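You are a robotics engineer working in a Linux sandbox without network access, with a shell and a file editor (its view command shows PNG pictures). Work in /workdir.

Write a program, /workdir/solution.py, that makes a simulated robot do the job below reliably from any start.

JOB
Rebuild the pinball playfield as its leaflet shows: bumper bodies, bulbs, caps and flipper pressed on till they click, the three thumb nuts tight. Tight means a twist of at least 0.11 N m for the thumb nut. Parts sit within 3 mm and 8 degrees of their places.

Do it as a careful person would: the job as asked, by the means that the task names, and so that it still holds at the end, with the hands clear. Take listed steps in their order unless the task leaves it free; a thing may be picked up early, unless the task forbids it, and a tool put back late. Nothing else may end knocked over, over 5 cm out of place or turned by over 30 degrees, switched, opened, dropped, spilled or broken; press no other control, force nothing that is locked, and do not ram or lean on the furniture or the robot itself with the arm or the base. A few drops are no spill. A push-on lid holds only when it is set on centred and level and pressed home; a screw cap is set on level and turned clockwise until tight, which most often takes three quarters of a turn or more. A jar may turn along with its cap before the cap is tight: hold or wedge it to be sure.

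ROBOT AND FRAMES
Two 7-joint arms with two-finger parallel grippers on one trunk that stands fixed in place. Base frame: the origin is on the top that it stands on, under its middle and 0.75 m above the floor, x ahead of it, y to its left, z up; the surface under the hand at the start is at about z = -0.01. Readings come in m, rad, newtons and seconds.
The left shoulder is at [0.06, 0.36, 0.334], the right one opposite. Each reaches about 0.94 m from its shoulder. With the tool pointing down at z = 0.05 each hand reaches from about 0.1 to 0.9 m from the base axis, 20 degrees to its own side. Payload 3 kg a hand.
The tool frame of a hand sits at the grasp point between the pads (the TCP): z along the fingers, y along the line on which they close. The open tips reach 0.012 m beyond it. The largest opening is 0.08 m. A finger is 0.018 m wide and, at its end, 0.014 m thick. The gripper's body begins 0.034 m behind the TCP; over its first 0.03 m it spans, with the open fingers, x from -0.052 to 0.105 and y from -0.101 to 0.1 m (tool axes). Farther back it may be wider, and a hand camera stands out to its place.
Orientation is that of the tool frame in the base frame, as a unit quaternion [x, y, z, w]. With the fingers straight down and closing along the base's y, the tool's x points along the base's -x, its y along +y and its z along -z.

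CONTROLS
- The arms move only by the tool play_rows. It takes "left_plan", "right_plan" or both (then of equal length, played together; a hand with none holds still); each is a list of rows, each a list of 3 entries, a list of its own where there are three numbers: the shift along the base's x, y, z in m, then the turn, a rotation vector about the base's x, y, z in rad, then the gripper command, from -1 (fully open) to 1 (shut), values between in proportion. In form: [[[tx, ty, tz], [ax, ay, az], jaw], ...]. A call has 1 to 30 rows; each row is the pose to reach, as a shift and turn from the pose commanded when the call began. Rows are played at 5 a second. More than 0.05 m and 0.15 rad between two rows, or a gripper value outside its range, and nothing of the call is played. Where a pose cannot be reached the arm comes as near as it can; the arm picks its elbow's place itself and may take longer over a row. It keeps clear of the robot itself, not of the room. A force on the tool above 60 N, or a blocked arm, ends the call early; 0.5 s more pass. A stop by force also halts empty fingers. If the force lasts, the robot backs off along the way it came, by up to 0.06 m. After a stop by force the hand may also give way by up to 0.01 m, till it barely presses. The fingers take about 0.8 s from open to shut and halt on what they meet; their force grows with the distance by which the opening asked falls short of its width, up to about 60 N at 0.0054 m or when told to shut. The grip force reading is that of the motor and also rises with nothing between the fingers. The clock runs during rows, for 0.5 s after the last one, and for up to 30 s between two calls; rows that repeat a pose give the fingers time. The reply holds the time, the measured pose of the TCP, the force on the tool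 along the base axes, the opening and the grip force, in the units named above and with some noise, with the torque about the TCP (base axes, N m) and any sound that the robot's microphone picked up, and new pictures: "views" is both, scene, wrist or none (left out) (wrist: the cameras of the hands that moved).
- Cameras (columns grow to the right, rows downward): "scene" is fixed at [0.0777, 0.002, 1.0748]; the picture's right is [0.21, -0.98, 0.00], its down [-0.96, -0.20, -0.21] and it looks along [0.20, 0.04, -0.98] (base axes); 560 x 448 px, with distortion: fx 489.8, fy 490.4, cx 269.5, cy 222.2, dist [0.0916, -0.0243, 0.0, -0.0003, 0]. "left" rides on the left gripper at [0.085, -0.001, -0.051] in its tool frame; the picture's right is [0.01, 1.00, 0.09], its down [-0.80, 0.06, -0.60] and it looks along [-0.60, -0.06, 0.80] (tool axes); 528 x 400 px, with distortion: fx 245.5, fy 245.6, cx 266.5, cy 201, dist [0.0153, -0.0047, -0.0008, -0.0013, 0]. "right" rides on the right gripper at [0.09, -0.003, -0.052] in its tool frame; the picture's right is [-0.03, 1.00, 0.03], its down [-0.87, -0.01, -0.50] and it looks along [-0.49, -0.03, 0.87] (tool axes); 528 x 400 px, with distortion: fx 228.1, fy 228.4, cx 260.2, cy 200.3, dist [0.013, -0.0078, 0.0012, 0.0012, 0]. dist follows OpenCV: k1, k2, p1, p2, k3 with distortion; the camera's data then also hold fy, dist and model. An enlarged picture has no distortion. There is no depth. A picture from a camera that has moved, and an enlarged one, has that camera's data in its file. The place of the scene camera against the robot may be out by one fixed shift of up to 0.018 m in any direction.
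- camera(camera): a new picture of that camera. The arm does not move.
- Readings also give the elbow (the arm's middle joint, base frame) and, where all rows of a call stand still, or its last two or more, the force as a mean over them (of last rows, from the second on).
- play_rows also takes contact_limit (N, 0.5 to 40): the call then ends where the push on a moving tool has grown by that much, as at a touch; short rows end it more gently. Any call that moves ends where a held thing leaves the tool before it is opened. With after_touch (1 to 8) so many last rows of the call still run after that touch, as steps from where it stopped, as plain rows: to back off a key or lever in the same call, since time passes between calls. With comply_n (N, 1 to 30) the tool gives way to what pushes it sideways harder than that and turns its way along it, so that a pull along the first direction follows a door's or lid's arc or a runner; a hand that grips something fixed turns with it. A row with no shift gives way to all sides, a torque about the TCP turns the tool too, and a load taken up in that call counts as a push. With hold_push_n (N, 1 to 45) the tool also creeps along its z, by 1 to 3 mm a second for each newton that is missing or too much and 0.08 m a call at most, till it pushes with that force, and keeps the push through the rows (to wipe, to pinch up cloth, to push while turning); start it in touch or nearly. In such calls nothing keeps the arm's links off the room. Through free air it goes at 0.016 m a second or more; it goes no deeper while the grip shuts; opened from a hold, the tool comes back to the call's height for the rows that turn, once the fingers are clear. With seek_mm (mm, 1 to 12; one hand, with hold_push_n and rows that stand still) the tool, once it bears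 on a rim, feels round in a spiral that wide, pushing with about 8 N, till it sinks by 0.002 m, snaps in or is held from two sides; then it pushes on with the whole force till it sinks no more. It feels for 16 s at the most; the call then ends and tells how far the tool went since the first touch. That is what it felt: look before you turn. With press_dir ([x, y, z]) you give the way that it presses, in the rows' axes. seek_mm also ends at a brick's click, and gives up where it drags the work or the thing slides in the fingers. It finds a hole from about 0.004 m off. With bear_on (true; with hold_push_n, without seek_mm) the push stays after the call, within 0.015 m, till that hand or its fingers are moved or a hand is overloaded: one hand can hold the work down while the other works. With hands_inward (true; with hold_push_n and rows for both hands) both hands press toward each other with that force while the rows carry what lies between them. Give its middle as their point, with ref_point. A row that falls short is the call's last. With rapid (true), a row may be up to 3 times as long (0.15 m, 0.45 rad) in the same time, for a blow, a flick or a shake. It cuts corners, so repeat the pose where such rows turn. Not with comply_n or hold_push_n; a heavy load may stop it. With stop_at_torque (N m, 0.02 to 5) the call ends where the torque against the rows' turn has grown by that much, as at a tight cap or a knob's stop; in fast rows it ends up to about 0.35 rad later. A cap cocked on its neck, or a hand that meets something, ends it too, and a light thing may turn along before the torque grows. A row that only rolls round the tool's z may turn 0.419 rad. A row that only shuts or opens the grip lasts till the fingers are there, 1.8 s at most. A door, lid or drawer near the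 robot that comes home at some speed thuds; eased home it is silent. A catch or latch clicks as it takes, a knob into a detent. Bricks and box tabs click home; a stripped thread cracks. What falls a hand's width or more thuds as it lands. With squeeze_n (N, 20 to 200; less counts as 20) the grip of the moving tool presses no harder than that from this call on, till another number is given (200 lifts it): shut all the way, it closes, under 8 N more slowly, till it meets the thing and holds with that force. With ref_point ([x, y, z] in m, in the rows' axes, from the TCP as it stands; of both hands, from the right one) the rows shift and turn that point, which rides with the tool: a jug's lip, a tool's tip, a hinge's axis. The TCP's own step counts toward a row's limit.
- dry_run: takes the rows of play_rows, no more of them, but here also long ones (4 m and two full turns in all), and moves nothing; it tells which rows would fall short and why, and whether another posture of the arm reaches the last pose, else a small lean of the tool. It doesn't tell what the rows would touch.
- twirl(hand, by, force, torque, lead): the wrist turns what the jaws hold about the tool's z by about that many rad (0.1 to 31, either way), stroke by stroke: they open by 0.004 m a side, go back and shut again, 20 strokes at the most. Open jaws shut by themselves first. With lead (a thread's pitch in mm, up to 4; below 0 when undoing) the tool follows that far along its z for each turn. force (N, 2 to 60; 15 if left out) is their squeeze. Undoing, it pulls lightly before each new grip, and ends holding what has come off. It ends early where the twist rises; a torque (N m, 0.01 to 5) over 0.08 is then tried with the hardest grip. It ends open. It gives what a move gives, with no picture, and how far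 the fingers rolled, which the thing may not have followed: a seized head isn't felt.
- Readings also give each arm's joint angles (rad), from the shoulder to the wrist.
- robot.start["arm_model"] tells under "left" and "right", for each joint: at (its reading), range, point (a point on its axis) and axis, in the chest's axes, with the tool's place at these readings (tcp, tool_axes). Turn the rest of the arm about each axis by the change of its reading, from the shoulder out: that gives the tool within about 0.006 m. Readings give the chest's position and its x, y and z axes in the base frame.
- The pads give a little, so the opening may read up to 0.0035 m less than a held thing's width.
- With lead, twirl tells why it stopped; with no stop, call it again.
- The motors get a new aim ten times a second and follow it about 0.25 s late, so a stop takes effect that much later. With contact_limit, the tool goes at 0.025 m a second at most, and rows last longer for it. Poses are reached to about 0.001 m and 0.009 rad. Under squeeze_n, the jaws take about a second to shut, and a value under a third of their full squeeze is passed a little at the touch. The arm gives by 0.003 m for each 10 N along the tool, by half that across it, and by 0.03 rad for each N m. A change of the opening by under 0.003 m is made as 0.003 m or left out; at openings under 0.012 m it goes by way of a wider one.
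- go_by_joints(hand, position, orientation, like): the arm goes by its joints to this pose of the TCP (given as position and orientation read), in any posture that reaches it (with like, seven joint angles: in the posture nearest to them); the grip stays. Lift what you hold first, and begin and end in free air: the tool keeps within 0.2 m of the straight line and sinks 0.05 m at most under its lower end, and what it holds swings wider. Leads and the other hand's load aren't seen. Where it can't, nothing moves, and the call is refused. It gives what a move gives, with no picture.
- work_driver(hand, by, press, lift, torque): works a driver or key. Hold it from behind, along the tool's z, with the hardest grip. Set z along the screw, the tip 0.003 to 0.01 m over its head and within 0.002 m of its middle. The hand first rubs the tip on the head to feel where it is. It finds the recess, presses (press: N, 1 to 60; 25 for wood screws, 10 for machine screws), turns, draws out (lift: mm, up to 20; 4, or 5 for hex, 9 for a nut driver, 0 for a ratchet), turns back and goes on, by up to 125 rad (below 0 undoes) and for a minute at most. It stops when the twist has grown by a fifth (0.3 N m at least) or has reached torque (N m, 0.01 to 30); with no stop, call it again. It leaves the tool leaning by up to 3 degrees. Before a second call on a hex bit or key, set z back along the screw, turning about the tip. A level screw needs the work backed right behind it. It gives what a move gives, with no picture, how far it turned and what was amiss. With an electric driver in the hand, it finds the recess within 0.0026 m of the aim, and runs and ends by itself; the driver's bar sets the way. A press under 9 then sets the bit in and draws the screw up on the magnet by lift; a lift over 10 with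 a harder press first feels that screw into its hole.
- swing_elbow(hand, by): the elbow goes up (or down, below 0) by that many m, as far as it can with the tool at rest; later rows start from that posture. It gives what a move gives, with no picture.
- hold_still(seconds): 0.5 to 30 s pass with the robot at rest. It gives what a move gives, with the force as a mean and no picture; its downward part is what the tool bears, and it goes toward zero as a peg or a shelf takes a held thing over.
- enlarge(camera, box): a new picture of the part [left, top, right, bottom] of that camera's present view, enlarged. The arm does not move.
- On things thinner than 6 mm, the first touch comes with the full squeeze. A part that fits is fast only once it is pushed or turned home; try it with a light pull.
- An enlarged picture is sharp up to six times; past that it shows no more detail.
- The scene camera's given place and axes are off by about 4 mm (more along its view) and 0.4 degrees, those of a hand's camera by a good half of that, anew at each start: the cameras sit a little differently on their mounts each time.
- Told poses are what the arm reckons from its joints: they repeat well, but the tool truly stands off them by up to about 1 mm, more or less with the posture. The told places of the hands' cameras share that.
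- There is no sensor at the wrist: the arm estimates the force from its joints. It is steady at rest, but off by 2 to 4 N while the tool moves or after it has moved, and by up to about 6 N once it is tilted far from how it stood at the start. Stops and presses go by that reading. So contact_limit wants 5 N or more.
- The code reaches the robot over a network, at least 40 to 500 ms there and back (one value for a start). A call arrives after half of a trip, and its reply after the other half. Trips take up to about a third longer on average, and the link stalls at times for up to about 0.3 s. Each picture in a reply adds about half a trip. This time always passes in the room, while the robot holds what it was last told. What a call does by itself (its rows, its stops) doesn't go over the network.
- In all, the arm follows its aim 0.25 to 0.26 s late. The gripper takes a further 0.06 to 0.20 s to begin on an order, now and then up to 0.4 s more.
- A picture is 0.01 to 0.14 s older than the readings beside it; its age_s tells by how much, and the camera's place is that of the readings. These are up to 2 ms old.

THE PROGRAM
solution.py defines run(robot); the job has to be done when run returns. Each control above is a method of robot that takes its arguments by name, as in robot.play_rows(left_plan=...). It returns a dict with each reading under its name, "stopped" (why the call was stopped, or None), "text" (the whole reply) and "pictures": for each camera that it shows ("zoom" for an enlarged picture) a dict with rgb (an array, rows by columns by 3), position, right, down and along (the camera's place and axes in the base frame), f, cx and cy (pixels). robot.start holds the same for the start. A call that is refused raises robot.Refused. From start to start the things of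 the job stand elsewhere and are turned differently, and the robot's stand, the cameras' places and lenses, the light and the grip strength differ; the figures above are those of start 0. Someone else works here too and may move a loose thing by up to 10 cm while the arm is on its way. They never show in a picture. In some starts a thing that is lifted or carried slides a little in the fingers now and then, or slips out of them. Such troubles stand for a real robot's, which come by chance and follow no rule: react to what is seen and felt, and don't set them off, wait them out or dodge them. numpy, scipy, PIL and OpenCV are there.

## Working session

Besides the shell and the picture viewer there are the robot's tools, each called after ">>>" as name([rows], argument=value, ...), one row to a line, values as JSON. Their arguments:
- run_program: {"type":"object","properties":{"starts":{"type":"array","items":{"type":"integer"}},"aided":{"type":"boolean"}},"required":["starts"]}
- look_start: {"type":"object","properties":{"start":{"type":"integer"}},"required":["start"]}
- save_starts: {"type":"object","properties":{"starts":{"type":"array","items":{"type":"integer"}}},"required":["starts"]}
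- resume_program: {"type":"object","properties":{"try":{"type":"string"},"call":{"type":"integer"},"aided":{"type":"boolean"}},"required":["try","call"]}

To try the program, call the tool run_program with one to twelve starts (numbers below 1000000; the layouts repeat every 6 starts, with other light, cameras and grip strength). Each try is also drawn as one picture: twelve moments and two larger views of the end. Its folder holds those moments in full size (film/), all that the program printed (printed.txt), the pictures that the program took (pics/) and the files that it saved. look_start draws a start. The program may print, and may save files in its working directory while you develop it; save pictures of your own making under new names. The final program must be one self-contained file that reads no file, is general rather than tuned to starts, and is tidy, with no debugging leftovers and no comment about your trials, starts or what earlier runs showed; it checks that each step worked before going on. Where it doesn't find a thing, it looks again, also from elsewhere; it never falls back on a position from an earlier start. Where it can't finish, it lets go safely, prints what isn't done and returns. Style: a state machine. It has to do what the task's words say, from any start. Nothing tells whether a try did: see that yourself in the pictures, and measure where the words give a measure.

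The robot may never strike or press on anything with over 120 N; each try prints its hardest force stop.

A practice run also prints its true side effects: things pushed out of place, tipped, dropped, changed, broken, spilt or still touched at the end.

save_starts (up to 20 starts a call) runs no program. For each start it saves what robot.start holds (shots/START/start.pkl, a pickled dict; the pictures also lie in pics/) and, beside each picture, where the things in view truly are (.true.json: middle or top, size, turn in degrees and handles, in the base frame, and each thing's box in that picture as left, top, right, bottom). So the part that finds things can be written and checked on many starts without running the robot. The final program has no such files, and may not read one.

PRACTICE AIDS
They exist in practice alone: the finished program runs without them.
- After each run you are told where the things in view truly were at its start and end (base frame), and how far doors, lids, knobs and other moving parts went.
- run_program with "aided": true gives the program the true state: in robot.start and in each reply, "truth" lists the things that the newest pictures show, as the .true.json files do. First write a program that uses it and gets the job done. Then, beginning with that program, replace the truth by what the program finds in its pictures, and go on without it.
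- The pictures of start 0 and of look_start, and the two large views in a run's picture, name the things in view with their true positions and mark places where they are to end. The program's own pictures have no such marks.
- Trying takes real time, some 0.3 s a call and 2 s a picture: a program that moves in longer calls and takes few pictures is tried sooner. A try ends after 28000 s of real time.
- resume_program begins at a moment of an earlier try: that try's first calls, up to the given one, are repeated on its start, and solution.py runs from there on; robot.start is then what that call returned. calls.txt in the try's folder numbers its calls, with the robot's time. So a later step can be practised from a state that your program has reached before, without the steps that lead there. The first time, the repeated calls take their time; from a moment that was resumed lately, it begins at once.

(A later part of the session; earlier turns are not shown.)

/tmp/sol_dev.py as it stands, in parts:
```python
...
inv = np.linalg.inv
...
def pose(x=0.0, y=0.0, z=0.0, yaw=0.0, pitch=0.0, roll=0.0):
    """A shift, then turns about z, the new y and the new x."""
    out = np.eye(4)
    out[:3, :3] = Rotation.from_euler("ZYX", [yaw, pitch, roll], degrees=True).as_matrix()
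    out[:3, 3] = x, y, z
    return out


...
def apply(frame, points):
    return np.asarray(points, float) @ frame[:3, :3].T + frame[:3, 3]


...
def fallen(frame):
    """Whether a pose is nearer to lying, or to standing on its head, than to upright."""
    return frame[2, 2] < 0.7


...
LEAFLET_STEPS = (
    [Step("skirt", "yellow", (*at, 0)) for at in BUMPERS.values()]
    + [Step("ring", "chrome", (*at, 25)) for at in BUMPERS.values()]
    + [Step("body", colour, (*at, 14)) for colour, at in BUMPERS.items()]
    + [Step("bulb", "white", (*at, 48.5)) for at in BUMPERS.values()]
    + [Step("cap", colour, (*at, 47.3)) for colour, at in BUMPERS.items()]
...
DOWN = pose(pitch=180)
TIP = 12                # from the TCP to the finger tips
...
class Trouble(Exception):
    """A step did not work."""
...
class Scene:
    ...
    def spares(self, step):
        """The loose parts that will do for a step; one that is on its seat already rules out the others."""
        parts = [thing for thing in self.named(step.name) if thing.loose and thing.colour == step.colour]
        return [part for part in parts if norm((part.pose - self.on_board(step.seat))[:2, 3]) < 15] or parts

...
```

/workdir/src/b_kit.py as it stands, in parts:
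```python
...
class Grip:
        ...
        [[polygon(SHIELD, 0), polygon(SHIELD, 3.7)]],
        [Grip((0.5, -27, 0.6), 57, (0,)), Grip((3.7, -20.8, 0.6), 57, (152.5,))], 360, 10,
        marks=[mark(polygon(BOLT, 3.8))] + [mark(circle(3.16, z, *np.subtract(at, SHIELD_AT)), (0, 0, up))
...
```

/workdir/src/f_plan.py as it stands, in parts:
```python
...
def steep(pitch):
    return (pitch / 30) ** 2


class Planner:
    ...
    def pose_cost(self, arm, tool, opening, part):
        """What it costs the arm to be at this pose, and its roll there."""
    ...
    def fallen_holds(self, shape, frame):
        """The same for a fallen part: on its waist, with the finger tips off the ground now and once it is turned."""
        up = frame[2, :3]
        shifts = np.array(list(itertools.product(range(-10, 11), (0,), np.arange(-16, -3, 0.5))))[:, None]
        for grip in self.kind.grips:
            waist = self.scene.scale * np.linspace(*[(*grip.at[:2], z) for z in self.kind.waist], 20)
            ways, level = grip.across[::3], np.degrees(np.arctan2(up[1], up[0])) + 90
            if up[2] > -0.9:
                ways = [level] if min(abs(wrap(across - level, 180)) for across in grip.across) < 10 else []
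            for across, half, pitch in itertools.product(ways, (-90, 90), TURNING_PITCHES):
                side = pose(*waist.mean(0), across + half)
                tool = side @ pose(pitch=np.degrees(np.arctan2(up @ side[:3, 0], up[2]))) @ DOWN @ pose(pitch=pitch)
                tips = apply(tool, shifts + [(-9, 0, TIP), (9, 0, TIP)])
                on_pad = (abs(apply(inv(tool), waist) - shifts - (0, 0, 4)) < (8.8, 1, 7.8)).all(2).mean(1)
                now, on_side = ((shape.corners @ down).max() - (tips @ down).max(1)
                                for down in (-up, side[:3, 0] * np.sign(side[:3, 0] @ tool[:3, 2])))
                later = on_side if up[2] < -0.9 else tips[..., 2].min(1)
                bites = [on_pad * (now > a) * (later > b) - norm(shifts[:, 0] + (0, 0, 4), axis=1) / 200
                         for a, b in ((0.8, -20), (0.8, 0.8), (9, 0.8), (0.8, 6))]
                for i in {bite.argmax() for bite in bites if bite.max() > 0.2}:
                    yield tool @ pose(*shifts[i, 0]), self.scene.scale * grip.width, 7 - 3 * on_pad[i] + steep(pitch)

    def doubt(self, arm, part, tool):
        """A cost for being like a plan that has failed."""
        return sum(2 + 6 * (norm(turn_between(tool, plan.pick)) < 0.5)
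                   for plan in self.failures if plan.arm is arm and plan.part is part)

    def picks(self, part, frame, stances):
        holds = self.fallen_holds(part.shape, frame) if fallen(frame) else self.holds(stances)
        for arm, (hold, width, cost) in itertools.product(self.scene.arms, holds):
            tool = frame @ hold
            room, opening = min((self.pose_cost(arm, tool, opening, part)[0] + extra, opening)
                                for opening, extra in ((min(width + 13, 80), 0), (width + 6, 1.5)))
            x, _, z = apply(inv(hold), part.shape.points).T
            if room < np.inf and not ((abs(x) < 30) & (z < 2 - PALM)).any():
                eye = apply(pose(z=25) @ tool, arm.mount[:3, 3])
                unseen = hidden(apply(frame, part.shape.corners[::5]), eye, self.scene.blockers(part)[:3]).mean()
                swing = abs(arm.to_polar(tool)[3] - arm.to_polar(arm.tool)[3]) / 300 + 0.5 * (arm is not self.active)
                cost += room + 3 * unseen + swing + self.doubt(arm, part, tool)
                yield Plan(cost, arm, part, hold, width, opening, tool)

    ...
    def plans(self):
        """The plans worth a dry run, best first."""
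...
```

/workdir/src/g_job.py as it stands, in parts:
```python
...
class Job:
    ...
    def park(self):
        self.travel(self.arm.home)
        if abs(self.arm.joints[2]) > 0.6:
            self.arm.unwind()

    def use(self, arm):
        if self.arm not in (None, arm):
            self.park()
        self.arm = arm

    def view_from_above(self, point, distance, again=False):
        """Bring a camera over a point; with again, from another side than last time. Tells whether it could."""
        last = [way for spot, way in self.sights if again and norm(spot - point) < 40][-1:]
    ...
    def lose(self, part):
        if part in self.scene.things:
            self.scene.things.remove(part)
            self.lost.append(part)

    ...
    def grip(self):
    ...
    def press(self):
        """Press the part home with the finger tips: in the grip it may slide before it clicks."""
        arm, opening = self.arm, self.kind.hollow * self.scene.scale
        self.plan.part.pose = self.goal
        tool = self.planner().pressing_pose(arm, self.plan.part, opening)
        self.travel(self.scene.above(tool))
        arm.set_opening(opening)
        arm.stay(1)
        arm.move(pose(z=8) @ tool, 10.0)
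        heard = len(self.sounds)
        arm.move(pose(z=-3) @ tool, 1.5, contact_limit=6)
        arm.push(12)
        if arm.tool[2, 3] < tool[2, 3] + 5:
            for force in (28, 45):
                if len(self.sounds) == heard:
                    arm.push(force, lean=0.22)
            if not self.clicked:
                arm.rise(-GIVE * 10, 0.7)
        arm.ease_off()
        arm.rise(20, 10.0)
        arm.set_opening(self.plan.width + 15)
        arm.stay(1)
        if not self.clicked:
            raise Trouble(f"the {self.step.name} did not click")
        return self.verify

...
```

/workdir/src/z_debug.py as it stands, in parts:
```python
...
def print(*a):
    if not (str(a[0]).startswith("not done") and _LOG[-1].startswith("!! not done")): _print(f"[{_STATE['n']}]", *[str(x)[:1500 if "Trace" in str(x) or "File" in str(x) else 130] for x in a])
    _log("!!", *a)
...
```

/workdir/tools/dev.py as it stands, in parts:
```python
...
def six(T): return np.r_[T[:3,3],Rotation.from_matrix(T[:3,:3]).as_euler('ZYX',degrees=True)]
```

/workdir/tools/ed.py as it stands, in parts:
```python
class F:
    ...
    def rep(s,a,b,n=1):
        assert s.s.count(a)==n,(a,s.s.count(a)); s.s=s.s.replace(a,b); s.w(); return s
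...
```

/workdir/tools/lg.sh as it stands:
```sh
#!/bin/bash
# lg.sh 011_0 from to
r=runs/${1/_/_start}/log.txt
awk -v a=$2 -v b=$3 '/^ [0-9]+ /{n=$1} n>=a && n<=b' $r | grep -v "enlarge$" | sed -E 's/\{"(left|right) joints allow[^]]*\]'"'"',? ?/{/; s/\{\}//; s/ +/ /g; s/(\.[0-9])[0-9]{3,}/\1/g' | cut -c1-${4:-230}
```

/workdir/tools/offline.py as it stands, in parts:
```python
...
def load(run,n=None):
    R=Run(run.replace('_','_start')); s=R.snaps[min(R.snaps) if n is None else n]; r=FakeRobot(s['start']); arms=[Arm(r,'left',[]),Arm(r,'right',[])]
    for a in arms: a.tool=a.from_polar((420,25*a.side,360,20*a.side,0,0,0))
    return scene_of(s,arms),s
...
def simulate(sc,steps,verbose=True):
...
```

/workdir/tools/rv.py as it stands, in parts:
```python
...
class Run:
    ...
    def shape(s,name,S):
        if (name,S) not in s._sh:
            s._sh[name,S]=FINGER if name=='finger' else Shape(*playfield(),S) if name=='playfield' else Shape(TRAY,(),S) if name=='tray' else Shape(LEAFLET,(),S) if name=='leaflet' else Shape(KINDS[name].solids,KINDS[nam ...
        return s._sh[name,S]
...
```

```bash
cd /workdir && n=$(grep -n "pop" runs/018_start20/log.txt | head -1 | sed -E 's/^[0-9]+: ([0-9]+).*/\1/'); tools/lg.sh 018_20 $((n-3)) $((n+8)) 220; echo;  n=$(grep -n "pop" runs/014_start12/log.txt | head -1 | sed -E 's/^[0-9]+: ([0-9]+).*/\1/'); tools/lg.sh 014_12 $((n-5)) $((n+3)) 220
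```

```text
 fit#101 playfield 0.93 [354.49 63.79 39.44 -79.39 0.01 0.02] d [ 0.01 -0.27 0.01 0.01 -0.02 -0.01]
 376 t537.6 play_ l (3, [0.0, -0.4, -4.1]) P [384.0, 148.5, 118.6] F [0.3, 0.6, 0.7] w 57.6 
 377 t538.4 play_ l (1, [-0.3, 0.0, -1.6]) P [384.1, 148.9, 117.1] F [0.0, 0.3, 0.7] w 57.6 
 off [-0.4 0.24 8.43 0.1 -0.32 -0.02]
== insert red cap at (-75, 42) (after call 377)
== sink_in red cap at (-75, 42) (after call 377)
 378 t540.0 play_ l (4, [-0.4, -0.4, -10.4]) {'contact_limit': 8} P [383.3, 148.9, 109.5] F [1.1, 0.3, 0.2] w 57.6 {'heard': 'pop'} STOP stopped in row 4 (left hand): contact
 379 t542.2 play_ l (8, [0.0, 0.0, 0.0]) {'hold_push_n': 12, 'press_dir': [-0.0, 0.0, -1.0]} P [383.9, 148.6, 109.1] F [0.5, 0.9, 4.8] w 57.6 
 off [-0.17 0.12 0.43 0.1 0.03 -0.11]
 380 t543.9 play_ l (2, [0.0, 0.0, 0.0]) P [384.0, 148.5, 109.1] F [0.6, -0.1, -0.5] w 63.6 {'heard': 'snap'} 
 381 t545.1 play_ l (3, [0.0, 0.0, 25.0]) P [383.5, 148.8, 132.8] F [0.4, 0.4, 0.6] w 63.6 
== verify red cap at (-75, 42) (after call 381)
 fit#102 cap 0.98 [ 383.92 148.66 89.58 -109.39 0.04 -0.08] d [ 0.68 -0.47 0.54 0.05 0.08 0. ]
 seated [ 0.21 0.78 0.54 -0. 0.02 -0.09]
== choose blue cap at (17, 52) (after call 382)
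 383 dry every row is in reach
 plan 0.1 left MOUNT [442.78 427.82 16.91 -21.33 -0.03 0.05] [411.31 56.58 108.33 -79.39 -0. -0. ] cpu 0.1
== approach blue cap at (17, 52) (after call 383)
 384 t548.8 play_ l (12, [59.3, 279.0, 13.0]) P [442.8, 428.2, 145.6] F [0.5, 0.4, -0.2] w 71.6 
 fit#103 cap 0.98 [443.27 427.35 -2.38 -81.33 0. 0.09] d [-0.63 -0.18 0.05 -0.02 -0.04 0. ]
 386 t551.6 play_ l (9, [0.4, -0.9, -101.7]) P [442.9, 426.2, 44.0] F [-0.6, 0.5, 0.9] w 71.6 

 265 t336.5 play_ l (2, [0.1, -0.4, -2.0]) P [439.3, 116.1, 104.3] F [1.4, 0.0, 2.7] w 9.9 
 off [ 0.27 0.19 10.44 -0.26 0.13 0.05]
== insert white bulb at (-75, 42) (after call 265)
 266 t337.7 play_ l (5, [-0.2, 0.3, -12.4]) {'contact_limit': 8} P [439.2, 116.2, 100.5] F [1.5, -0.4, 1.3] w 9.9 STOP stopped in row 3 (left hand): contact
 267 t339.9 play_ l (8, [0.0, 0.0, 0.0]) {'hold_push_n': 12, 'press_dir': [-0.0, 0.0, -1.0]} P [439.2, 116.0, 95.1] F [0.5, 0.3, 9.0] w 9.9 
 off [ 0.38 0.03 1.24 -0.26 0.05 -0.04]
== press white bulb at (-75, 42) (after call 267)
 268 t342.1 play_ l (8, [0.0, 0.0, 0.0]) {'hold_push_n': 28, 'press_dir': [-0.1, 0.0, -0.9]} P [439.4, 115.7, 94.8] F [-2.5, 0.8, 30.3] w 9.9 
 269 t344.3 play_ l (8, [0.0, 0.0, 0.0]) {'hold_push_n': 45, 'press_dir': [-0.1, 0.0, -0.9]} P [439.3, 115.0, 91.4] F [-2.1, 1.6, 46.3] w 10.4 {'heard': 'snap'} 
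 off [ 1.5 -0.03 -2.45 -0.27 -0.28 0.08]
== release white bulb at (-75, 42) (after call 269)
 270 t345.5 play_ l (3, [-0.0, 0.0, 14.6]) P [438.6, 116.0, 92.8] F [5.6, -5.1, 2.2] w 10.1 {'heard': 'pop'} 
 271 t347.1 play_ l (2, [0.0, 0.0, 0.0]) P [438.7, 116.0, 92.4] F [1.9, -0.6, 1.2] w 16.2 
 272 t348.2 play_ l (3, [0.0, 0.0, 25.0]) P [436.3, 117.8, 117.3] F [-0.2, 0.4, -0.8] w 16.2 
== verify white bulb at (-75, 42) (after call 272)
 fit#96 bulb 1.00 [439.33 115.96 76.62 -78.01 -0.49 0.09] d [-0.21 1.03 2.3 -0.51 -0.18 0. ]
 seated [-1.01 0.01 2.3 -0. -0.53 0.07]
== choose white bulb at (17, 52) (after call 273)
```

```bash
cd /workdir && grep -oh "'heard': '[^']*'" runs/*/log.txt | sort | uniq -c; grep -h "passed its limit" runs/*/log.txt | sed -E 's/^ [0-9]+ t[0-9.]+ //; s/P \[.*limit at ([0-9]+) N.*/=> \1/; s/(\.[0-9])[0-9]{3,}/\1/g' | cut -c1-150 | sort -t'>' -k2 -n | tail -30
```

```text
      3 'heard': 'pop'
    184 'heard': 'snap'
     62 'heard': 'thud'
!! carry: the right hand did not arrive (stopped in row 2 (right hand): the force on the tool passed its limit at 77 N (the readings are from after th
!! carry: the right hand did not arrive (stopped in row 2 (right hand): the force on the tool passed its limit at 92 N (the readings are from after th
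play_ l (2, [0.0, 0.0, 0.0])  => 60
play_ l (2, [0.0, 0.0, 0.0]) {'squeeze_n': 200} => 60
play_ l (8, [0.0, 0.0, 0.0]) {'hold_push_n': 45, 'press_dir': [-0.1, 0.1, -0.9]} => 60
play_ l (8, [0.0, 0.0, 0.0]) {'hold_push_n': 45, 'press_dir': [-0.1, 0.1, -0.9]} => 60
play_ r (10, [3.0, 29.8, 0.0]) {'hold_push_n': 10} => 60
play_ r (14, [0.0, 0.3, -40.2]) {'contact_limit': 8} => 60
play_ r (8, [0.0, 0.0, 58.7])  => 65
play_ l (8, [0.0, 0.0, 0.0]) {'hold_push_n': 45, 'press_dir': [-0.1, 0.1, -0.9]} => 73
play_ r (7, [0.0, 0.0, 40.4])  => 76
play_ r (10, [-53.7, 205.5, 125.8])  => 77
play_ r (10, [-53.7, 205.7, 125.2])  => 92
```

```bash
cd /workdir && cat tools/offline.py tools/rv.py tools/ed.py; tools/lg.sh 021_0 335 400 200 | grep -vE "dry|play_" | head -50
```

```text
import warnings; warnings.simplefilter('ignore')
from maps import *
class FakeRobot:
    Refused=RuntimeError
    def __init__(s,st): s.start=dict(st); s.start['pictures']={h:dict(p,rgb=np.zeros((400,528,3),np.uint8)) for h,p in st['pictures'].items()}
def load(run,n=None):
    R=Run(run.replace('_','_start')); s=R.snaps[min(R.snaps) if n is None else n]; r=FakeRobot(s['start']); arms=[Arm(r,'left',[]),Arm(r,'right',[])]
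    for a in arms: a.tool=a.from_polar((420,25*a.side,360,20*a.side,0,0,0))
    return scene_of(s,arms),s
def pitch_of(p): return '%.0f>%.0f'%tuple(np.degrees(np.arcsin([p.pick[2,0],(p.goal@p.hold)[2,0]])))
def simulate(sc,steps,verbose=True):
    out=[];act=sc.arms[0]
    for st in steps:
        for k in range(5):
            if not sc.spares(st): break
            t=time.time(); p=next(Planner(sc,st,act,[]).plans(),None)
            if p is None: part=sc.spares(st)[0]; out.append(f'{st.name}:NONE'+str(sorted({round(np.degrees(np.arcsin(q.pick[2,0]))) for q in Planner(sc,st,act,[]).picks(part,part.pose,LEANING)}))); part=sc.spares(st)[0]; part.pose=sc.on_board(st.seat); part.loose=False; break
            if p.cost>4 or p.action!=MOUNT: out.append(f'{st.name}:{p.arm.name[0]}{p.cost:.0f}/p{pitch_of(p)}'+('' if p.action==MOUNT else '/'+p.action.upper())+f'/{time.time()-t:.0f}s')
            act=p.arm; p.part.pose=p.goal
            if p.action==DRAG: p.part.pose=pose(*p.goal[:2,3],sc.table,yaw_of(p.goal)); out[-1]+=str(six(inv(sc.board.pose)@p.goal)[:2].round())
            if p.action==MOUNT: p.part.loose=False; break
    return out
if __name__=='__main__':
    for k in range(6):
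        sc,s=load(f'011_{k}')
        if k==3: sc.things.append(Thing('nut',sc.shapes['nut'],pose(275,-61,sc.table),'brass',True))
        print(k,*simulate(sc,LEAFLET_STEPS))
from dev import *
import os
class Run:
    def __init__(s,name):
        s.d=glob.glob(f'/workdir/runs/{name}')[0]; D=pickle.load(open(s.d+'/dbg.pkl','rb')); s.fits,s.snaps=D['fits'],D['snaps']; s.meta=D.get('pics')
        ns=[int(l.split()[0]) for l in open(s.d+'/log.txt') if l.strip().endswith('enlarge')]
        fs=sorted(glob.glob(s.d+'/pics/*_zoom.png'),key=lambda f:int(os.path.basename(f).split('_')[0]))
        if len(fs)>len(ns): fs=fs[-len(ns):]
        s.file=dict(zip(ns,fs)); s._sh={}
    def pic(s,n):
        f=s.file[n]; p=dict(s.meta[n]) if s.meta else json.load(open(f[:-3]+'json')); p['rgb']=cv2.imread(f)[...,::-1].copy(); p['n']=n; return p
    def views(s,i): return [View(s.pic(n),c) for n,c in s.fits[i]['views']]
    def shape(s,name,S):
        if (name,S) not in s._sh:
            s._sh[name,S]=FINGER if name=='finger' else Shape(*playfield(),S) if name=='playfield' else Shape(TRAY,(),S) if name=='tray' else Shape(LEAFLET,(),S) if name=='leaflet' else Shape(KINDS[name].solids,KINDS[name].marks,S)
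        return s._sh[name,S]
    def blockers(s,i): f=s.fits[i]; return [(s.shape(n,f['scale']),T) for n,T in f['blockers']]
    def show(s,i,T=None,raw=False,j=-1):
        f=s.fits[i]; v=s.views(i)[j]
        im=v.rgb.copy() if raw else draw(v,[(s.shape(f['name'],f['scale']),f['pose'] if T is None else T)],s.blockers(i))
        cv2.putText(im,f"{s.d.split('/')[-1]} #{i} {f['name']} {f['state']} {f['support']:.2f}",(4,14),0,.45,(255,255,255),2); cv2.putText(im,f"{s.d.split('/')[-1]} #{i} {f['name']} {f['state']} {f['support']:.2f}",(4,14),0,.45,(0,0,0),1)
        return im
def grid(ims,cols=3,k=1.0,out='/tmp/v.png'):
    ims=[cv2.resize(im,(int(528*k),int(400*k)),interpolation=cv2.INTER_AREA) for im in ims]
    while len(ims)%cols: ims.append(0*ims[0])
    cv2.imwrite(out,np.vstack([np.hstack(ims[i:i+cols]) for i in range(0,len(ims),cols)])[...,::-1])
if __name__=='__main__':
    # rv.py RUN items... (12 = fit, 12r = raw, c12 = call picture) [RUN items...] [k=0.7] [cols=3]
    ims=[];o=dict(k=1,cols=3)
    for a in sys.argv[1:]:
        if '=' in a: o[a.split('=')[0]]=float(a.split('=')[1])
        elif '_' in a: R=Run(a.replace('_','_start'))
        elif a[0]=='c': ims.append(R.pic(int(a[1:]))['rgb'])
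        else: ims.append(R.show(int(a.rstrip('rf')),raw=a.endswith('r'),j=0 if 'f' in a else -1))
    grid(ims,min(len(ims),int(o['cols'])),o['k'])
class F:
    def __init__(s,p): s.p='/workdir/src/'+p; s.s=open(s.p).read()
    def rep(s,a,b,n=1):
        assert s.s.count(a)==n,(a,s.s.count(a)); s.s=s.s.replace(a,b); s.w(); return s
    def between(s,a,b,new):
        i=s.s.index(a); j=s.s.index(b,i); s.s=s.s[:i]+new+s.s[j:]; s.w(); return s
    def w(s): open(s.p,'w').write(s.s)
DROP ring
!! dropper: dropped ring
== recover chrome ring at (17, 52) (after call 337)
== look_again chrome ring at (17, 52) (after call 338)
 fit#175 bulb 1.00 [ 450.18 -146.5 7.9 -93.1 -0.14 0.11] d [ 0.36 -0.49 0.23 -0.07 0.02 -0. ]
 fit#176 bulb 0.83 [ 447.57 -189.33 7.62 -93.08 0.03 -0.1 ] d [ 0.01 -0.38 0.13 0.03 0.1 -0. ]
 fit#177 target 0.67 [ 443.98 -256.2 7.36 -93.08 -0.2 0.12] d [ 0.06 2.46 -0.13 -0.21 -0.11 -0.15]
== choose chrome ring at (17, 52) (after call 343)
== find_lost_part chrome ring at (17, 52) (after call 343)
 fit#178 ring 0.12 [ 492.39 -177.26 68.79 -94.1 0.14 59.47] d [-0.67 -0.64 0.55 0.37 3.51 -0.97]
 fit#179 ring 0.80 [ 488.23 -363.96 -2.35 -135.16 0.29 179.88] d [-0.78 -1.36 -0.96 0.29 -0.12 -0.03]
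 fit#180 ring 0.28 [408.66 -90.96 9.45 176.78 0.32 70.91] d [-2.04 -3.96 -1.59 -7.91 0.12 -0.12]
 fit#181 ring 0.12 [ 363.95 -200.55 12.73 165.1 -0.82 60.93] d [ 1.28 0.26 -1.55 2.21 0.25 0.21]
 fit#182 ring 0.24 [ 439.17 -173.07 18.09 -100.16 -0.4 63.07] d [ 0.25 -1.01 -0.83 -0.41 -0. -1.03]
 fit#183 ring 0.12 [ 487.94 -248.68 65.72 -85.9 0.61 60.28] d [-0.31 0.88 -2.27 0.44 2.75 1.24]
 fit#184 ring 0.14 [ 525.84 -145.13 66.12 178.67 0.76 65.04] d [-1.02 0.76 -0.36 -2.07 -0.68 1.77]
 fit#185 ring 0.11 [ 573.23 -179.82 48.41 -128.79 3.07 179.66] d [ 0.19 0.64 -3.73 2.6 -1.67 0.34]
 fit#186 ring 0.24 [ 451.24 -238.97 68.31 -86.85 -1.63 61.88] d [ 0.62 0.51 0.83 -1.69 1.03 0.25]
 fit#187 ring 0.22 [ 463.91 -114.77 66.55 176.44 -2.05 61.4 ] d [ 0.34 1.37 -1.08 1.72 1.95 -0.46]
 fit#188 ring 0.05 [ 573.89 -214.18 5.61 -123. 3.64 -178.94] d [-2.02 -0.43 6.96 2.47 -2.87 0.09]
 fit#189 ring 0.18 [ 585.32 -138.5 92.43 -29.09 5.08 3.97] d [-0.76 2.3 -0.52 6.02 2.3 3.85]
 fit#190 ring 0.26 [ 439.75 -171.77 11.5 -94.24 -2.84 66.2 ] d [-0.18 -0.9 -1.09 -3.04 -3.01 -1.04]
 fit#191 ring 0.22 [ 518.7 -283.09 63.33 -5.02 1.34 71.01] d [ 0.23 2.76 -1.16 8.12 0.34 4. ]
 fit#192 ring 0.09 [ 549.33 -102.12 -6.25 -167.89 -0.8 178.49] d [ 0.39 -0.1 -4.87 1.34 1.06 3.22]
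 fit#193 ring 0.12 [ 602.92 -145.8 14.9 -170.11 3.39 59.86] d [-1.18 1.49 0.3 3.65 -2.83 1.11]
 fit#194 ring 0.20 [ 434.89 -255.21 28.84 -99.54 2.17 66.44] d [ 0.9 -1.14 -0.88 1.58 -3.75 -0.49]
 fit#195 ring 0.24 [ 440.75 -171.53 14.88 -94.43 -1.21 66.16] d [ 1.51 0.46 2.27 -1.41 -3.07 -1.27]
 fit#196 ring 0.22 [ 450.86 -245.67 65.07 -92.94 0.09 62.75] d [-0.19 0.3 -2.15 0.1 0.25 0.18]
 fit#197 ring 0.24 [452.31 -92.21 15.02 175.34 1.88 61.65] d [ 0.83 0.71 0.97 1.22 -1.97 -1.52]
 fit#198 ring 0.05 [ 549.69 -291.05 13.21 89.29 0.03 62.76] d [-0.34 -1.19 -0.5 -0.04 -0.23 2.41]
 fit#199 ring 0.13 [ 590.45 -121.92 15.64 -2.9 -2.98 58.83] d [ 1.58 -0.97 0.72 -4.32 -2.75 0.11]
 fit#200 ring 0.07 [ 570.08 -244.96 40.17 79.78 2.21 -1.84] d [ 1.02 0.62 0.61 -2.49 -1.44 -1.07]
 fit#201 ring 0.18 [ 596.88 -126.38 24.47 110.58 1.87 -178.64] d [ 0.75 1.38 -3.56 -2.2 0.72 5.68]
 fit#202 ring 0.21 [ 442.62 -256.17 58.23 -100.45 -0.16 65.93] d [ 0.23 -0.79 -1.46 -0.65 -2.86 -1.32]
 fit#203 ring 0.30 [413.74 -91.11 9.34 175.92 2.64 70.73] d [ 1.04 -2.15 -1.75 -7.98 -1.73 4.85]
 fit#204 ring 0.07 [ 577.04 -269.85 -2.39 92.13 -1.21 -177.24] d [ 1.13 -1.33 -1.03 1.09 2.81 -0.72]
 fit#205 ring 0.19 [ 593.65 -123.49 36.8 -0.19 -1.64 64.05] d [-0.09 0.26 -1.69 1. -1.67 2.95]
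 fit#206 ring 0.23 [ 386.07 -209.23 -0. 170.81 0.26 -177.63] d [-0.65 -0.44 1.37 -2.38 0.13 -0.07]
 fit#207 ring 0.14 [ 498.03 -321.82 52.01 -171.12 -0.68 -176.99] d [-0.13 2.2 -0.12 -3.07 0.37 6.02]
 fit#208 ring 0.11 [506.47 -17.75 16.39 174.65 -4.87 61.72] d [-1.2 -2.33 2.39 1.64 4.76 -2.28]
 fit#209 ring 0.13 [ 649.59 -149.04 10.92 -174.98 -3.89 69.35] d [-0.58 -1.98 -0.63 -6.77 3.09 -3.64]
 fit#210 ring 0.24 [ 385.69 -209.22 -0.92 -176.86 2.24 -177.45] d [-1.51 0.01 0.43 -2.43 -2.37 0.21]
 fit#211 ring 0.14 [ 400.59 -149. 10.22 -96.7 -2.7 70.97] d [ 1.81 -1.66 -0.78 -3.36 -7.71 -3.38]
 fit#212 ring 0.32 [ 492.53 -344.88 28.38 -2.56 0.49 -3.05] d [ -2.06 -7.28 -11.17 -3.02 0.64 0.57]
 fit#213 ring 0.21 [470.9 -31.59 51.01 166.72 9.98 61.49] d [ -0.11 0.71 -1.15 -0.46 -10.08 -4.01]
 fit#214 ring 0.06 [ 557.19 -308.96 14.1 -13.63 -0.25 65.99] d [-2.57 0.27 1.43 2.83 -0.98 1.5 ]
 fit#215 ring 0.19 [579.9 -48.98 17.33 87.3 0.81 61.84] d [-0.34 -2.2 3.32 -0.87 -1.12 0.43]
 fit#216 ring 0.04 [ 612.14 -246.14 40.6 -12.39 2.58 0.19] d [-0.88 -1.05 1.04 0.8 2.46 2.72]
 fit#217 ring 0.17 [ 642.45 -150.46 113.41 59.23 1.3 61.65] d [-3.96 0.63 2.25 -1.79 -0.55 -3.64]
 fit#218 ring 0.84 [ 488.07 -363.69 -2.76 -135.17 -0. -179.99] d [-0.12 0.37 -0.41 -0.29 0.12 -0.02]
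```

```bash
cd /workdir && tools/lg.sh 021_0 940 1030 200 | grep -E "^==|!!" | head -12; cd tools; cat > /tmp/t.py <<'E'
from offline import *
R=Run('021_start0'); ks=[k for k in R.snaps if 940<k<1030]; print(ks)
sc,s=load('021_0',ks[-1] if len(ks)<3 else ks[1])
for t in sc.things:
    if t.loose: print(t.name, six(inv(sc.board.pose)@t.pose).round(), six(t.pose).round()[:3])
print(six(sc.board.pose), sc.scale)
R=Run('021_start4'); ks=[k for k in R.snaps if 1050<k<1130]; print(ks)
sc,s=load('021_4',ks[1])
for t in sc.things:
    if t.loose: print(t.name, six(inv(sc.board.pose)@t.pose).round(), six(t.pose).round()[:3])
E
PYTHONPATH=. python3 /tmp/t.py; cat fall.py
```

```text
== look_again green post at (107, -52) (after call 940)
== choose green post at (107, -52) (after call 944)
== find_lost_part green post at (107, -52) (after call 944)
== choose green post at (107, -52) (after call 997)
== approach green post at (107, -52) (after call 998)
== grip green post at (107, -52) (after call 1003)
== carry green post at (107, -52) (after call 1007)
== align green post at (107, -52) (after call 1009)
== insert green post at (107, -52) (after call 1015)
== sink_in green post at (107, -52) (after call 1015)
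== verify green post at (107, -52) (after call 1021)
== choose green post at (70, -72) (after call 1022)
from offline import *
k=int(sys.argv[1]); g=np.random.default_rng(int(sys.argv[2])); names=sys.argv[3:] 
run={0:18,1:25,2:20,3:21,4:28,5:17}[k]
sc,s=load(f'018_{run}'); seen=set()
for st in LEAFLET_STEPS:
    if not sc.spares(st): continue
    part=sc.spares(st)[0]; c0=part.centre.copy()
    for lie in KINDS[st.name].lies if st.name not in seen and (not names or st.name in names) else ():
        ter=sc.terrain(part)
        while True:
            xy=c0[:2]+g.normal(0,45,2); z=ter.ground(xy[None],1)[0]
            T=part.shape.resting((*xy,z),pose(yaw=g.uniform(0,360)),lie)
            if ter.depth(apply(T,part.shape.points),1)<.1 and min(abs(z-sc.table-sc.scale*np.array([0,18,40,56])))<.5 and xy[0]>130: break
        part.pose=T; part.loose=True
        print(k,st.name,lie,six(inv(sc.board.pose)@T)[:3].round(),*simulate(sc,[st]) if not sc.__dict__.update(spares=lambda step,part=part:[part]) else (),flush=True)
        del sc.spares
    seen.add(st.name); part.pose=sc.on_board(st.seat); part.loose=FalseTraceback (most recent call last):
  File "/tmp/t.py", line 1, in <module>
    from offline import *
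  File "/workdir/tools/offline.py", line 2, in <module>
    from maps import *
  File "/workdir/tools/maps.py", line 1, in <module>
    from rv import *
  File "/workdir/tools/rv.py", line 1, in <module>
    from dev import *
  File "/workdir/tools/dev.py", line 2, in <module>
    from u import tile,save
  File "/workdir/tools/u.py", line 1, in <module>
    import json,glob,numpy as np,cv2,os
ModuleNotFoundError: No module named 'cv2'
```

```bash
cd /workdir/tools; cp /tmp/t.py t_.py; sed -i 's/940<k<1030/1000<k<1130/' t_.py; python3 t_.py; cd ..; grep -n "no hand" runs/021_start0/printed.txt | cut -c1-60 | sed -n '1p;12p'
```

```text
[1022, 1024, 1026, 1028, 1030, 1032, 1034, 1036, 1038, 1040, 1042, 1044, 1046]
bulb [231.  65. -21.   0.   0.  -0.] [ 447. -189.    8.]
shield [227. -18. -29.   0.  -0.   0.] [ 364. -180.   -0.]
nut [ 125. -145.  -38.    3.   -0.    0.] [244. -72. -10.]
nut [289. -80. -38.  -1.   0.   0.] [ 299. -239.  -10.]
nut [  66. -222.  -38.    0.   -0.   -0.] [170.  -8. -10.]
body [-255.   33.  -38.    0.    0.    0.] [442. 298. -10.]
cap [-296.  222.  -38.    0.    0.    0.] [633. 328. -10.]
ring [ 403.  115.  -30.  -42.   -0. -180.] [ 488. -364.   -2.]
post [  79. -154.  -30.   16.  -90.   -3.] [237. -26.  -1.]
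[395.15  45.05  28.51 -93.12   0.     0.  ] 0.9551017803929995
[1060, 1118, 1120, 1122, 1124, 1126, 1128]
shield [225. -21. -30.   0.  -0.   0.] [ 344. -170.    1.]
nut [ 115. -170.  -40.    1.   -0.   -0.] [198. -56.  -9.]
nut [ 204. -101.  -40.    1.   -0.   -0.] [ 265. -146.   -9.]
post [ -50. -226.  -40.    0.   -0.   -0.] [146. 110.  -9.]
post [ -51. -153.  -40.    2.   -0.   -0.] [219. 109.  -9.]
nut [  44. -132.  -40.   -1.   -0.   -0.] [238.  14.  -9.]
post [-225. -141.  -40.    3.    0.   -0.] [235. 284.  -9.]
flipper [120.  -2.  12. 124. -27. -93.] [366. -65.  43.]
6:[395] choose: no hand can take the ring
27:[1023] choose: no hand can take the post
```

```bash
cd /workdir/tools; cat > t_.py <<'E'
from ed import F
f=F('f_plan.py')
f.rep("""                cost += room + 3 * unseen + swing + self.doubt(arm, part, tool)
""","""                snags = not fallen(frame) and self.pose_cost(arm, pose(z=-1.5) @ tool, width - 4, part)[0] == np.inf
                cost += room + 3 * unseen + 3 * snags + swing + self.doubt(arm, part, tool)
""")
f.rep("""                    yield tool @ pose(*shifts[i, 0]), self.scene.scale * grip.width, 7 - 3 * on_pad[i] + steep(pitch)
""","""                    yield tool @ pose(*shifts[i, 0]), self.scene.scale * grip.width, 7 - 3 * on_pad[i] + steep(pitch)
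        for half in (0, 180) if abs(up[2]) < 0.15 else ():      # or by its ends, to lay it where there is more room
            tool = pose(*shape.centre, level - 90) @ pose(pitch=90) @ pose(yaw=90 + half) @ DOWN
            reach = apply(inv(tool), shape.corners)[:, 2].max()
            yield tool @ pose(z=reach - 1.5 - TIP), np.ptp(shape.corners[:, 2]), 12
""")
f.rep("""        up = frame[2, :3]
        shifts""","""        up = frame[2, :3]
        level = np.degrees(np.arctan2(up[1], up[0])) + 90
        shifts""")
f.rep("""            ways, level = grip.across[::3], np.degrees(np.arctan2(up[1], up[0])) + 90
""","""            ways = grip.across[::3]
""")
g=F('g_job.py')
g.rep("""        self.park()
        raise Trouble(f"no hand can take""","""        self.park()
        for part in self.scene.spares(self.step):       # to be measured anew
            self.lose(part)
        self.tries += 3
        raise Trouble(f"no hand can take""")
g.rep("""            for force in (28, 45):
                if len(self.sounds) == heard:""","""            for force in (28,) if self.sounds and "pop" not in self.sounds else (28, 45):
                if len(self.sounds) == heard:""")
E
python3 t_.py; cd ..; python3 tools/build.py; cd tools; cat > t_.py <<'E'
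from offline import *
sc,s=load('021_0',1024); 
print(simulate(sc,LEAFLET_STEPS[14:15]))
for run in ('022_21','018_21','018_27','022_22','022_20','018_18','022_23'):
    R=Run(run.replace('_','_start')); n=[k for k in R.snaps if R.snaps[k]['left']==4][0]
    sc,s=load(run,n)
    for p in list(itertools.islice(Planner(sc,LEAFLET_STEPS[15],sc.arms[0],[]).plans(),2)): print(run,round(p.cost,1),p.arm.name,six(p.hold@DOWN).round(1), end=' | ')
    print()
E
python3 t_.py; grep -n "def six" -A3 *.py | head; grep -n "src" dev.py
```

```text
1926 lines
['post:r39/p-0>-0/SET DOWN/9s', 'post:r15/p44>-46/SET DOWN/2s']
022_21 5.6 left [  3.2 -21.3  14.5  62.5 -15.    0. ] | 022_21 5.8 left [  0.5 -26.5  12.6 -90.   -0.    0. ] | 
018_21 5.6 left [  3.1 -21.3  14.5  62.5 -15.    0. ] | 018_21 6.0 left [   3.1  -21.3   14.5 -117.5   15.     0. ] | 
018_27 5.6 left [  3.2 -21.3  14.5  62.5 -15.    0. ] | 018_27 6.0 left [   3.2  -21.3   14.5 -117.5   15.     0. ] | 
022_22 5.7 left [  0.5 -26.9  12.6 -90.   -0.    0. ] | 022_22 5.8 left [  0.5 -26.9  12.6  90.   -0.    0. ] | 
022_20 6.7 left [  3.9 -21.8  12.6  62.5  -0.    0. ] | 022_20 6.9 left [   3.9  -21.8   12.6 -117.5   -0.     0. ] | 
018_18 5.6 left [  3.1 -20.8  14.5  62.5 -15.    0. ] | 018_18 6.0 left [   3.1  -20.8   14.5 -117.5   15.     0. ] | 
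022_23 3.8 left [  0.5 -29.   12.6 -90.   -0.    0. ] | 022_23 3.8 left [  0.5 -29.   12.6 -90.   -0.    0. ] | 
dev.py:24:def six(T): return np.r_[T[:3,3],Rotation.from_matrix(T[:3,:3]).as_euler('ZYX',degrees=True)]
5:_src=''.join(open(f).read() for f in sorted(glob.glob('/workdir/src/[0a-y]_*.py')))
7:open(f'/tmp/sol_dev{os.getpid()}.py','w').write(_src); os.replace(f'/tmp/sol_dev{os.getpid()}.py','/tmp/sol_dev.py'); sys.path.insert(0,'/tmp')
```

```bash
cd /workdir/tools; sed -i 's/pose(z=-1.5) @ tool, width - 4, part)/pose(z=-1.5) @ tool, width, part)/' ../src/f_plan.py; sed -i "s/^print(simul.*//; s/'022_23')/'022_23','018_24','018_26','018_28','014_15','014_16')/" t_.py; python3 t_.py
```

```text
022_21 5.6 left [  3.2 -21.3  14.5  62.5 -15.    0. ] | 022_21 5.8 left [  0.5 -26.5  12.6 -90.   -0.    0. ] | 
018_21 5.6 left [  3.1 -21.3  14.5  62.5 -15.    0. ] | 018_21 6.0 left [   3.1  -21.3   14.5 -117.5   15.     0. ] | 
018_27 5.6 left [  3.2 -21.3  14.5  62.5 -15.    0. ] | 018_27 6.0 left [   3.2  -21.3   14.5 -117.5   15.     0. ] | 
022_22 5.7 left [  0.5 -26.9  12.6 -90.   -0.    0. ] | 022_22 5.8 left [  0.5 -26.9  12.6  90.   -0.    0. ] | 
022_20 3.7 left [  3.9 -21.8  12.6  62.5  -0.    0. ] | 022_20 3.9 left [   3.9  -21.8   12.6 -117.5   -0.     0. ] | 
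018_18 5.6 left [  3.1 -20.8  14.5  62.5 -15.    0. ] | 018_18 6.0 left [   3.1  -20.8   14.5 -117.5   15.     0. ] | 
022_23 3.8 left [  0.5 -29.   12.6 -90.   -0.    0. ] | 022_23 3.8 left [  0.5 -29.   12.6 -90.   -0.    0. ] | 
018_24 4.8 left [  0.5 -25.8  12.6 -90.   -0.    0. ] | 018_24 4.8 left [  0.5 -25.8  12.6  90.   -0.    0. ] | 
018_26 3.7 left [  3.9 -21.8  12.6  62.5  -0.    0. ] | 018_26 3.9 left [   3.9  -21.8   12.6 -117.5   -0.     0. ] | 
018_28 5.7 left [  0.5 -26.9  12.6 -90.   -0.    0. ] | 018_28 5.7 left [  0.5 -25.9  14.5 -90.  -15.   -0. ] | 
014_15 5.6 left [  3.2 -21.3  14.5  62.5 -15.    0. ] | 014_15 5.8 left [  0.5 -26.5  12.6 -90.   -0.    0. ] | 
014_16 2.7 left [  0.5 -27.   12.6 -90.   -0.    0. ] | 014_16 2.8 left [  0.5 -27.   12.6  90.   -0.    0. ] | 
```

```bash
cd /workdir/tools; cat > t_.py <<'E'
from ed import F
f=F('f_plan.py')
f.rep("""                snags = not fallen(frame) and self.pose_cost(arm, pose(z=-1.5) @ tool, width, part)[0] == np.inf
                cost += room + 3 * unseen + 3 * snags + swing""","""                cost += room + 3 * unseen + swing""")
F('b_kit.py').rep("Grip((0.5, -27, 0.6), 57, (0,)), Grip((3.7, -20.8, 0.6), 57, (152.5,))","Grip((0.5, -27, 1.1), 57, (0,)), Grip((3.7, -20.8, 1.1), 57, (152.5,))")
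E
python3 t_.py; cat rand.py; (timeout 500 python3 rand.py 0 14 > /tmp/r1.txt 2>&1 & timeout 500 python3 rand.py 14 28 > /tmp/r2.txt 2>&1; wait); cat /tmp/r1.txt /tmp/r2.txt | cut -c1-250
```

```text
from offline import *
import re
NOM={'skirt':[(-310,-110),(-197,-46)],'body':[(-195,45),(-295,45)],'cap':[(-197,130),(-315,160)],'flipper':[(300,-45)],'post':[(-190,-175),(-110,-165),(-40,-190)],'nut':[(60,-180),(110,-150),(200,-125)],'shield':[(225,-20)]}
def layout(seed,arms):
    g=np.random.default_rng(seed); S=g.uniform(.92,1.08)
    sc=Scene(pose(g.uniform(345,405),g.uniform(-5,75),g.uniform(-12,0)+40*S,-90+g.uniform(-12,12)),S,arms); B=sc.board.pose@pose(z=-40*S)
    sc.things+=[Thing('leaflet',Shape(LEAFLET,(),1.05),B@pose(g.uniform(-150,0),187)),Thing('tray',Shape(TRAY,(),S),B@pose(255,65))]
    used={}
    for st in sorted(LEAFLET_STEPS,key=lambda s:s.name!='shield'):
        i=used[st.name]=used.get(st.name,-1)+1; sh=sc.shapes[st.name]
        if st.name in TRAY_SLOTS: T=sc.slots(st.name)[i]
        else:
            ter=sc.terrain()
            while True:
                T=B@pose(*(NOM[st.name][i]+g.uniform(-60,60,2)*(1.5 if st.name in('flipper','nut') else 1)),0,g.uniform(-10,10) if st.name=='shield' else g.uniform(40,100))
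                P=apply(T,sh.points)
                if st.name=='shield':
                    if ter.depth(P,1)>12: continue
                    opts=[]
                    for pi,ro in itertools.product(range(-14,15,2),range(-10,11,2)):
                        U=T@pose(0,0,0,0,pi,ro); U=pose(z=ter.depth(apply(U,sh.points),1))@U; opts.append((apply(U,(5,-10,0))[2],len(opts),U))
                    T=min(opts)[2]; break
                if ter.depth(apply(T,sh.points*(.85,.85,1)),1)<.1 and P[:,0].min()>(155 if abs(T[1,3])>230 else 115): break
        sc.things.append(Thing(st.name,sh,T,st.colour,True))
    return sc
if __name__=='__main__':
    arms=load('011_0')[0].arms; ims=[]
    for seed in range(int(sys.argv[1]),int(sys.argv[2])):
        sc=layout(seed,arms); im=top(sc); o=[x for x in simulate(sc,LEAFLET_STEPS) if 'NONE' in x or 'DRAG' in x or int(re.search(r':.(\d+)',x)[1])>17]
        print(seed,*o,flush=True)
        if any('NONE' in x for x in o): cv2.putText(im,str(seed),(5,15),0,.5,(0,0,0)); cv2.imwrite(f'/tmp/r{seed}.png',im[...,::-1])
0
1 shield:l14/p-0>-0/DRAG/1s[296. -63.]
2 shield:l19/p49>45/0s
3
4 shield:l16/p-0>-0/DRAG/1s[272. -70.]
5
6
7 nut:l21/p15>15/SET DOWN/1s
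8
9
10 nut:l23/p30>30/SET DOWN/1s
11 shield:l14/p-0>-0/DRAG/1s[205. -96.] nut:l27/p30>30/SET DOWN/1s
12
13 nut:l23/p30>30/SET DOWN/2s
14
15 shield:l13/p-0>-0/DRAG/1s[272. -60.]
16 shield:l15/p-0>-0/DRAG/1s[261. -73.]
17
18 shield:r19/p-0>-0/DRAG/1s[362. -11.]
19 shield:l13/p-0>-0/DRAG/1s[259. -75.]
20
21
22 post:r18/p-15>-15/SET DOWN/2s
23 shield:l17/p-0>-0/DRAG/1s[ 189. -129.]
24 nut:r19/p-15>-15/SET DOWN/1s
25 nut:l20/p-15>-15/SET DOWN/1s
26 shield:l12/p-0>-0/DRAG/1s[241. -75.] nut:l14/p-0>-0/DRAG/2s[239. -14.]
27 shield:l15/p-0>-0/DRAG/1s[ 278. -107.]
```

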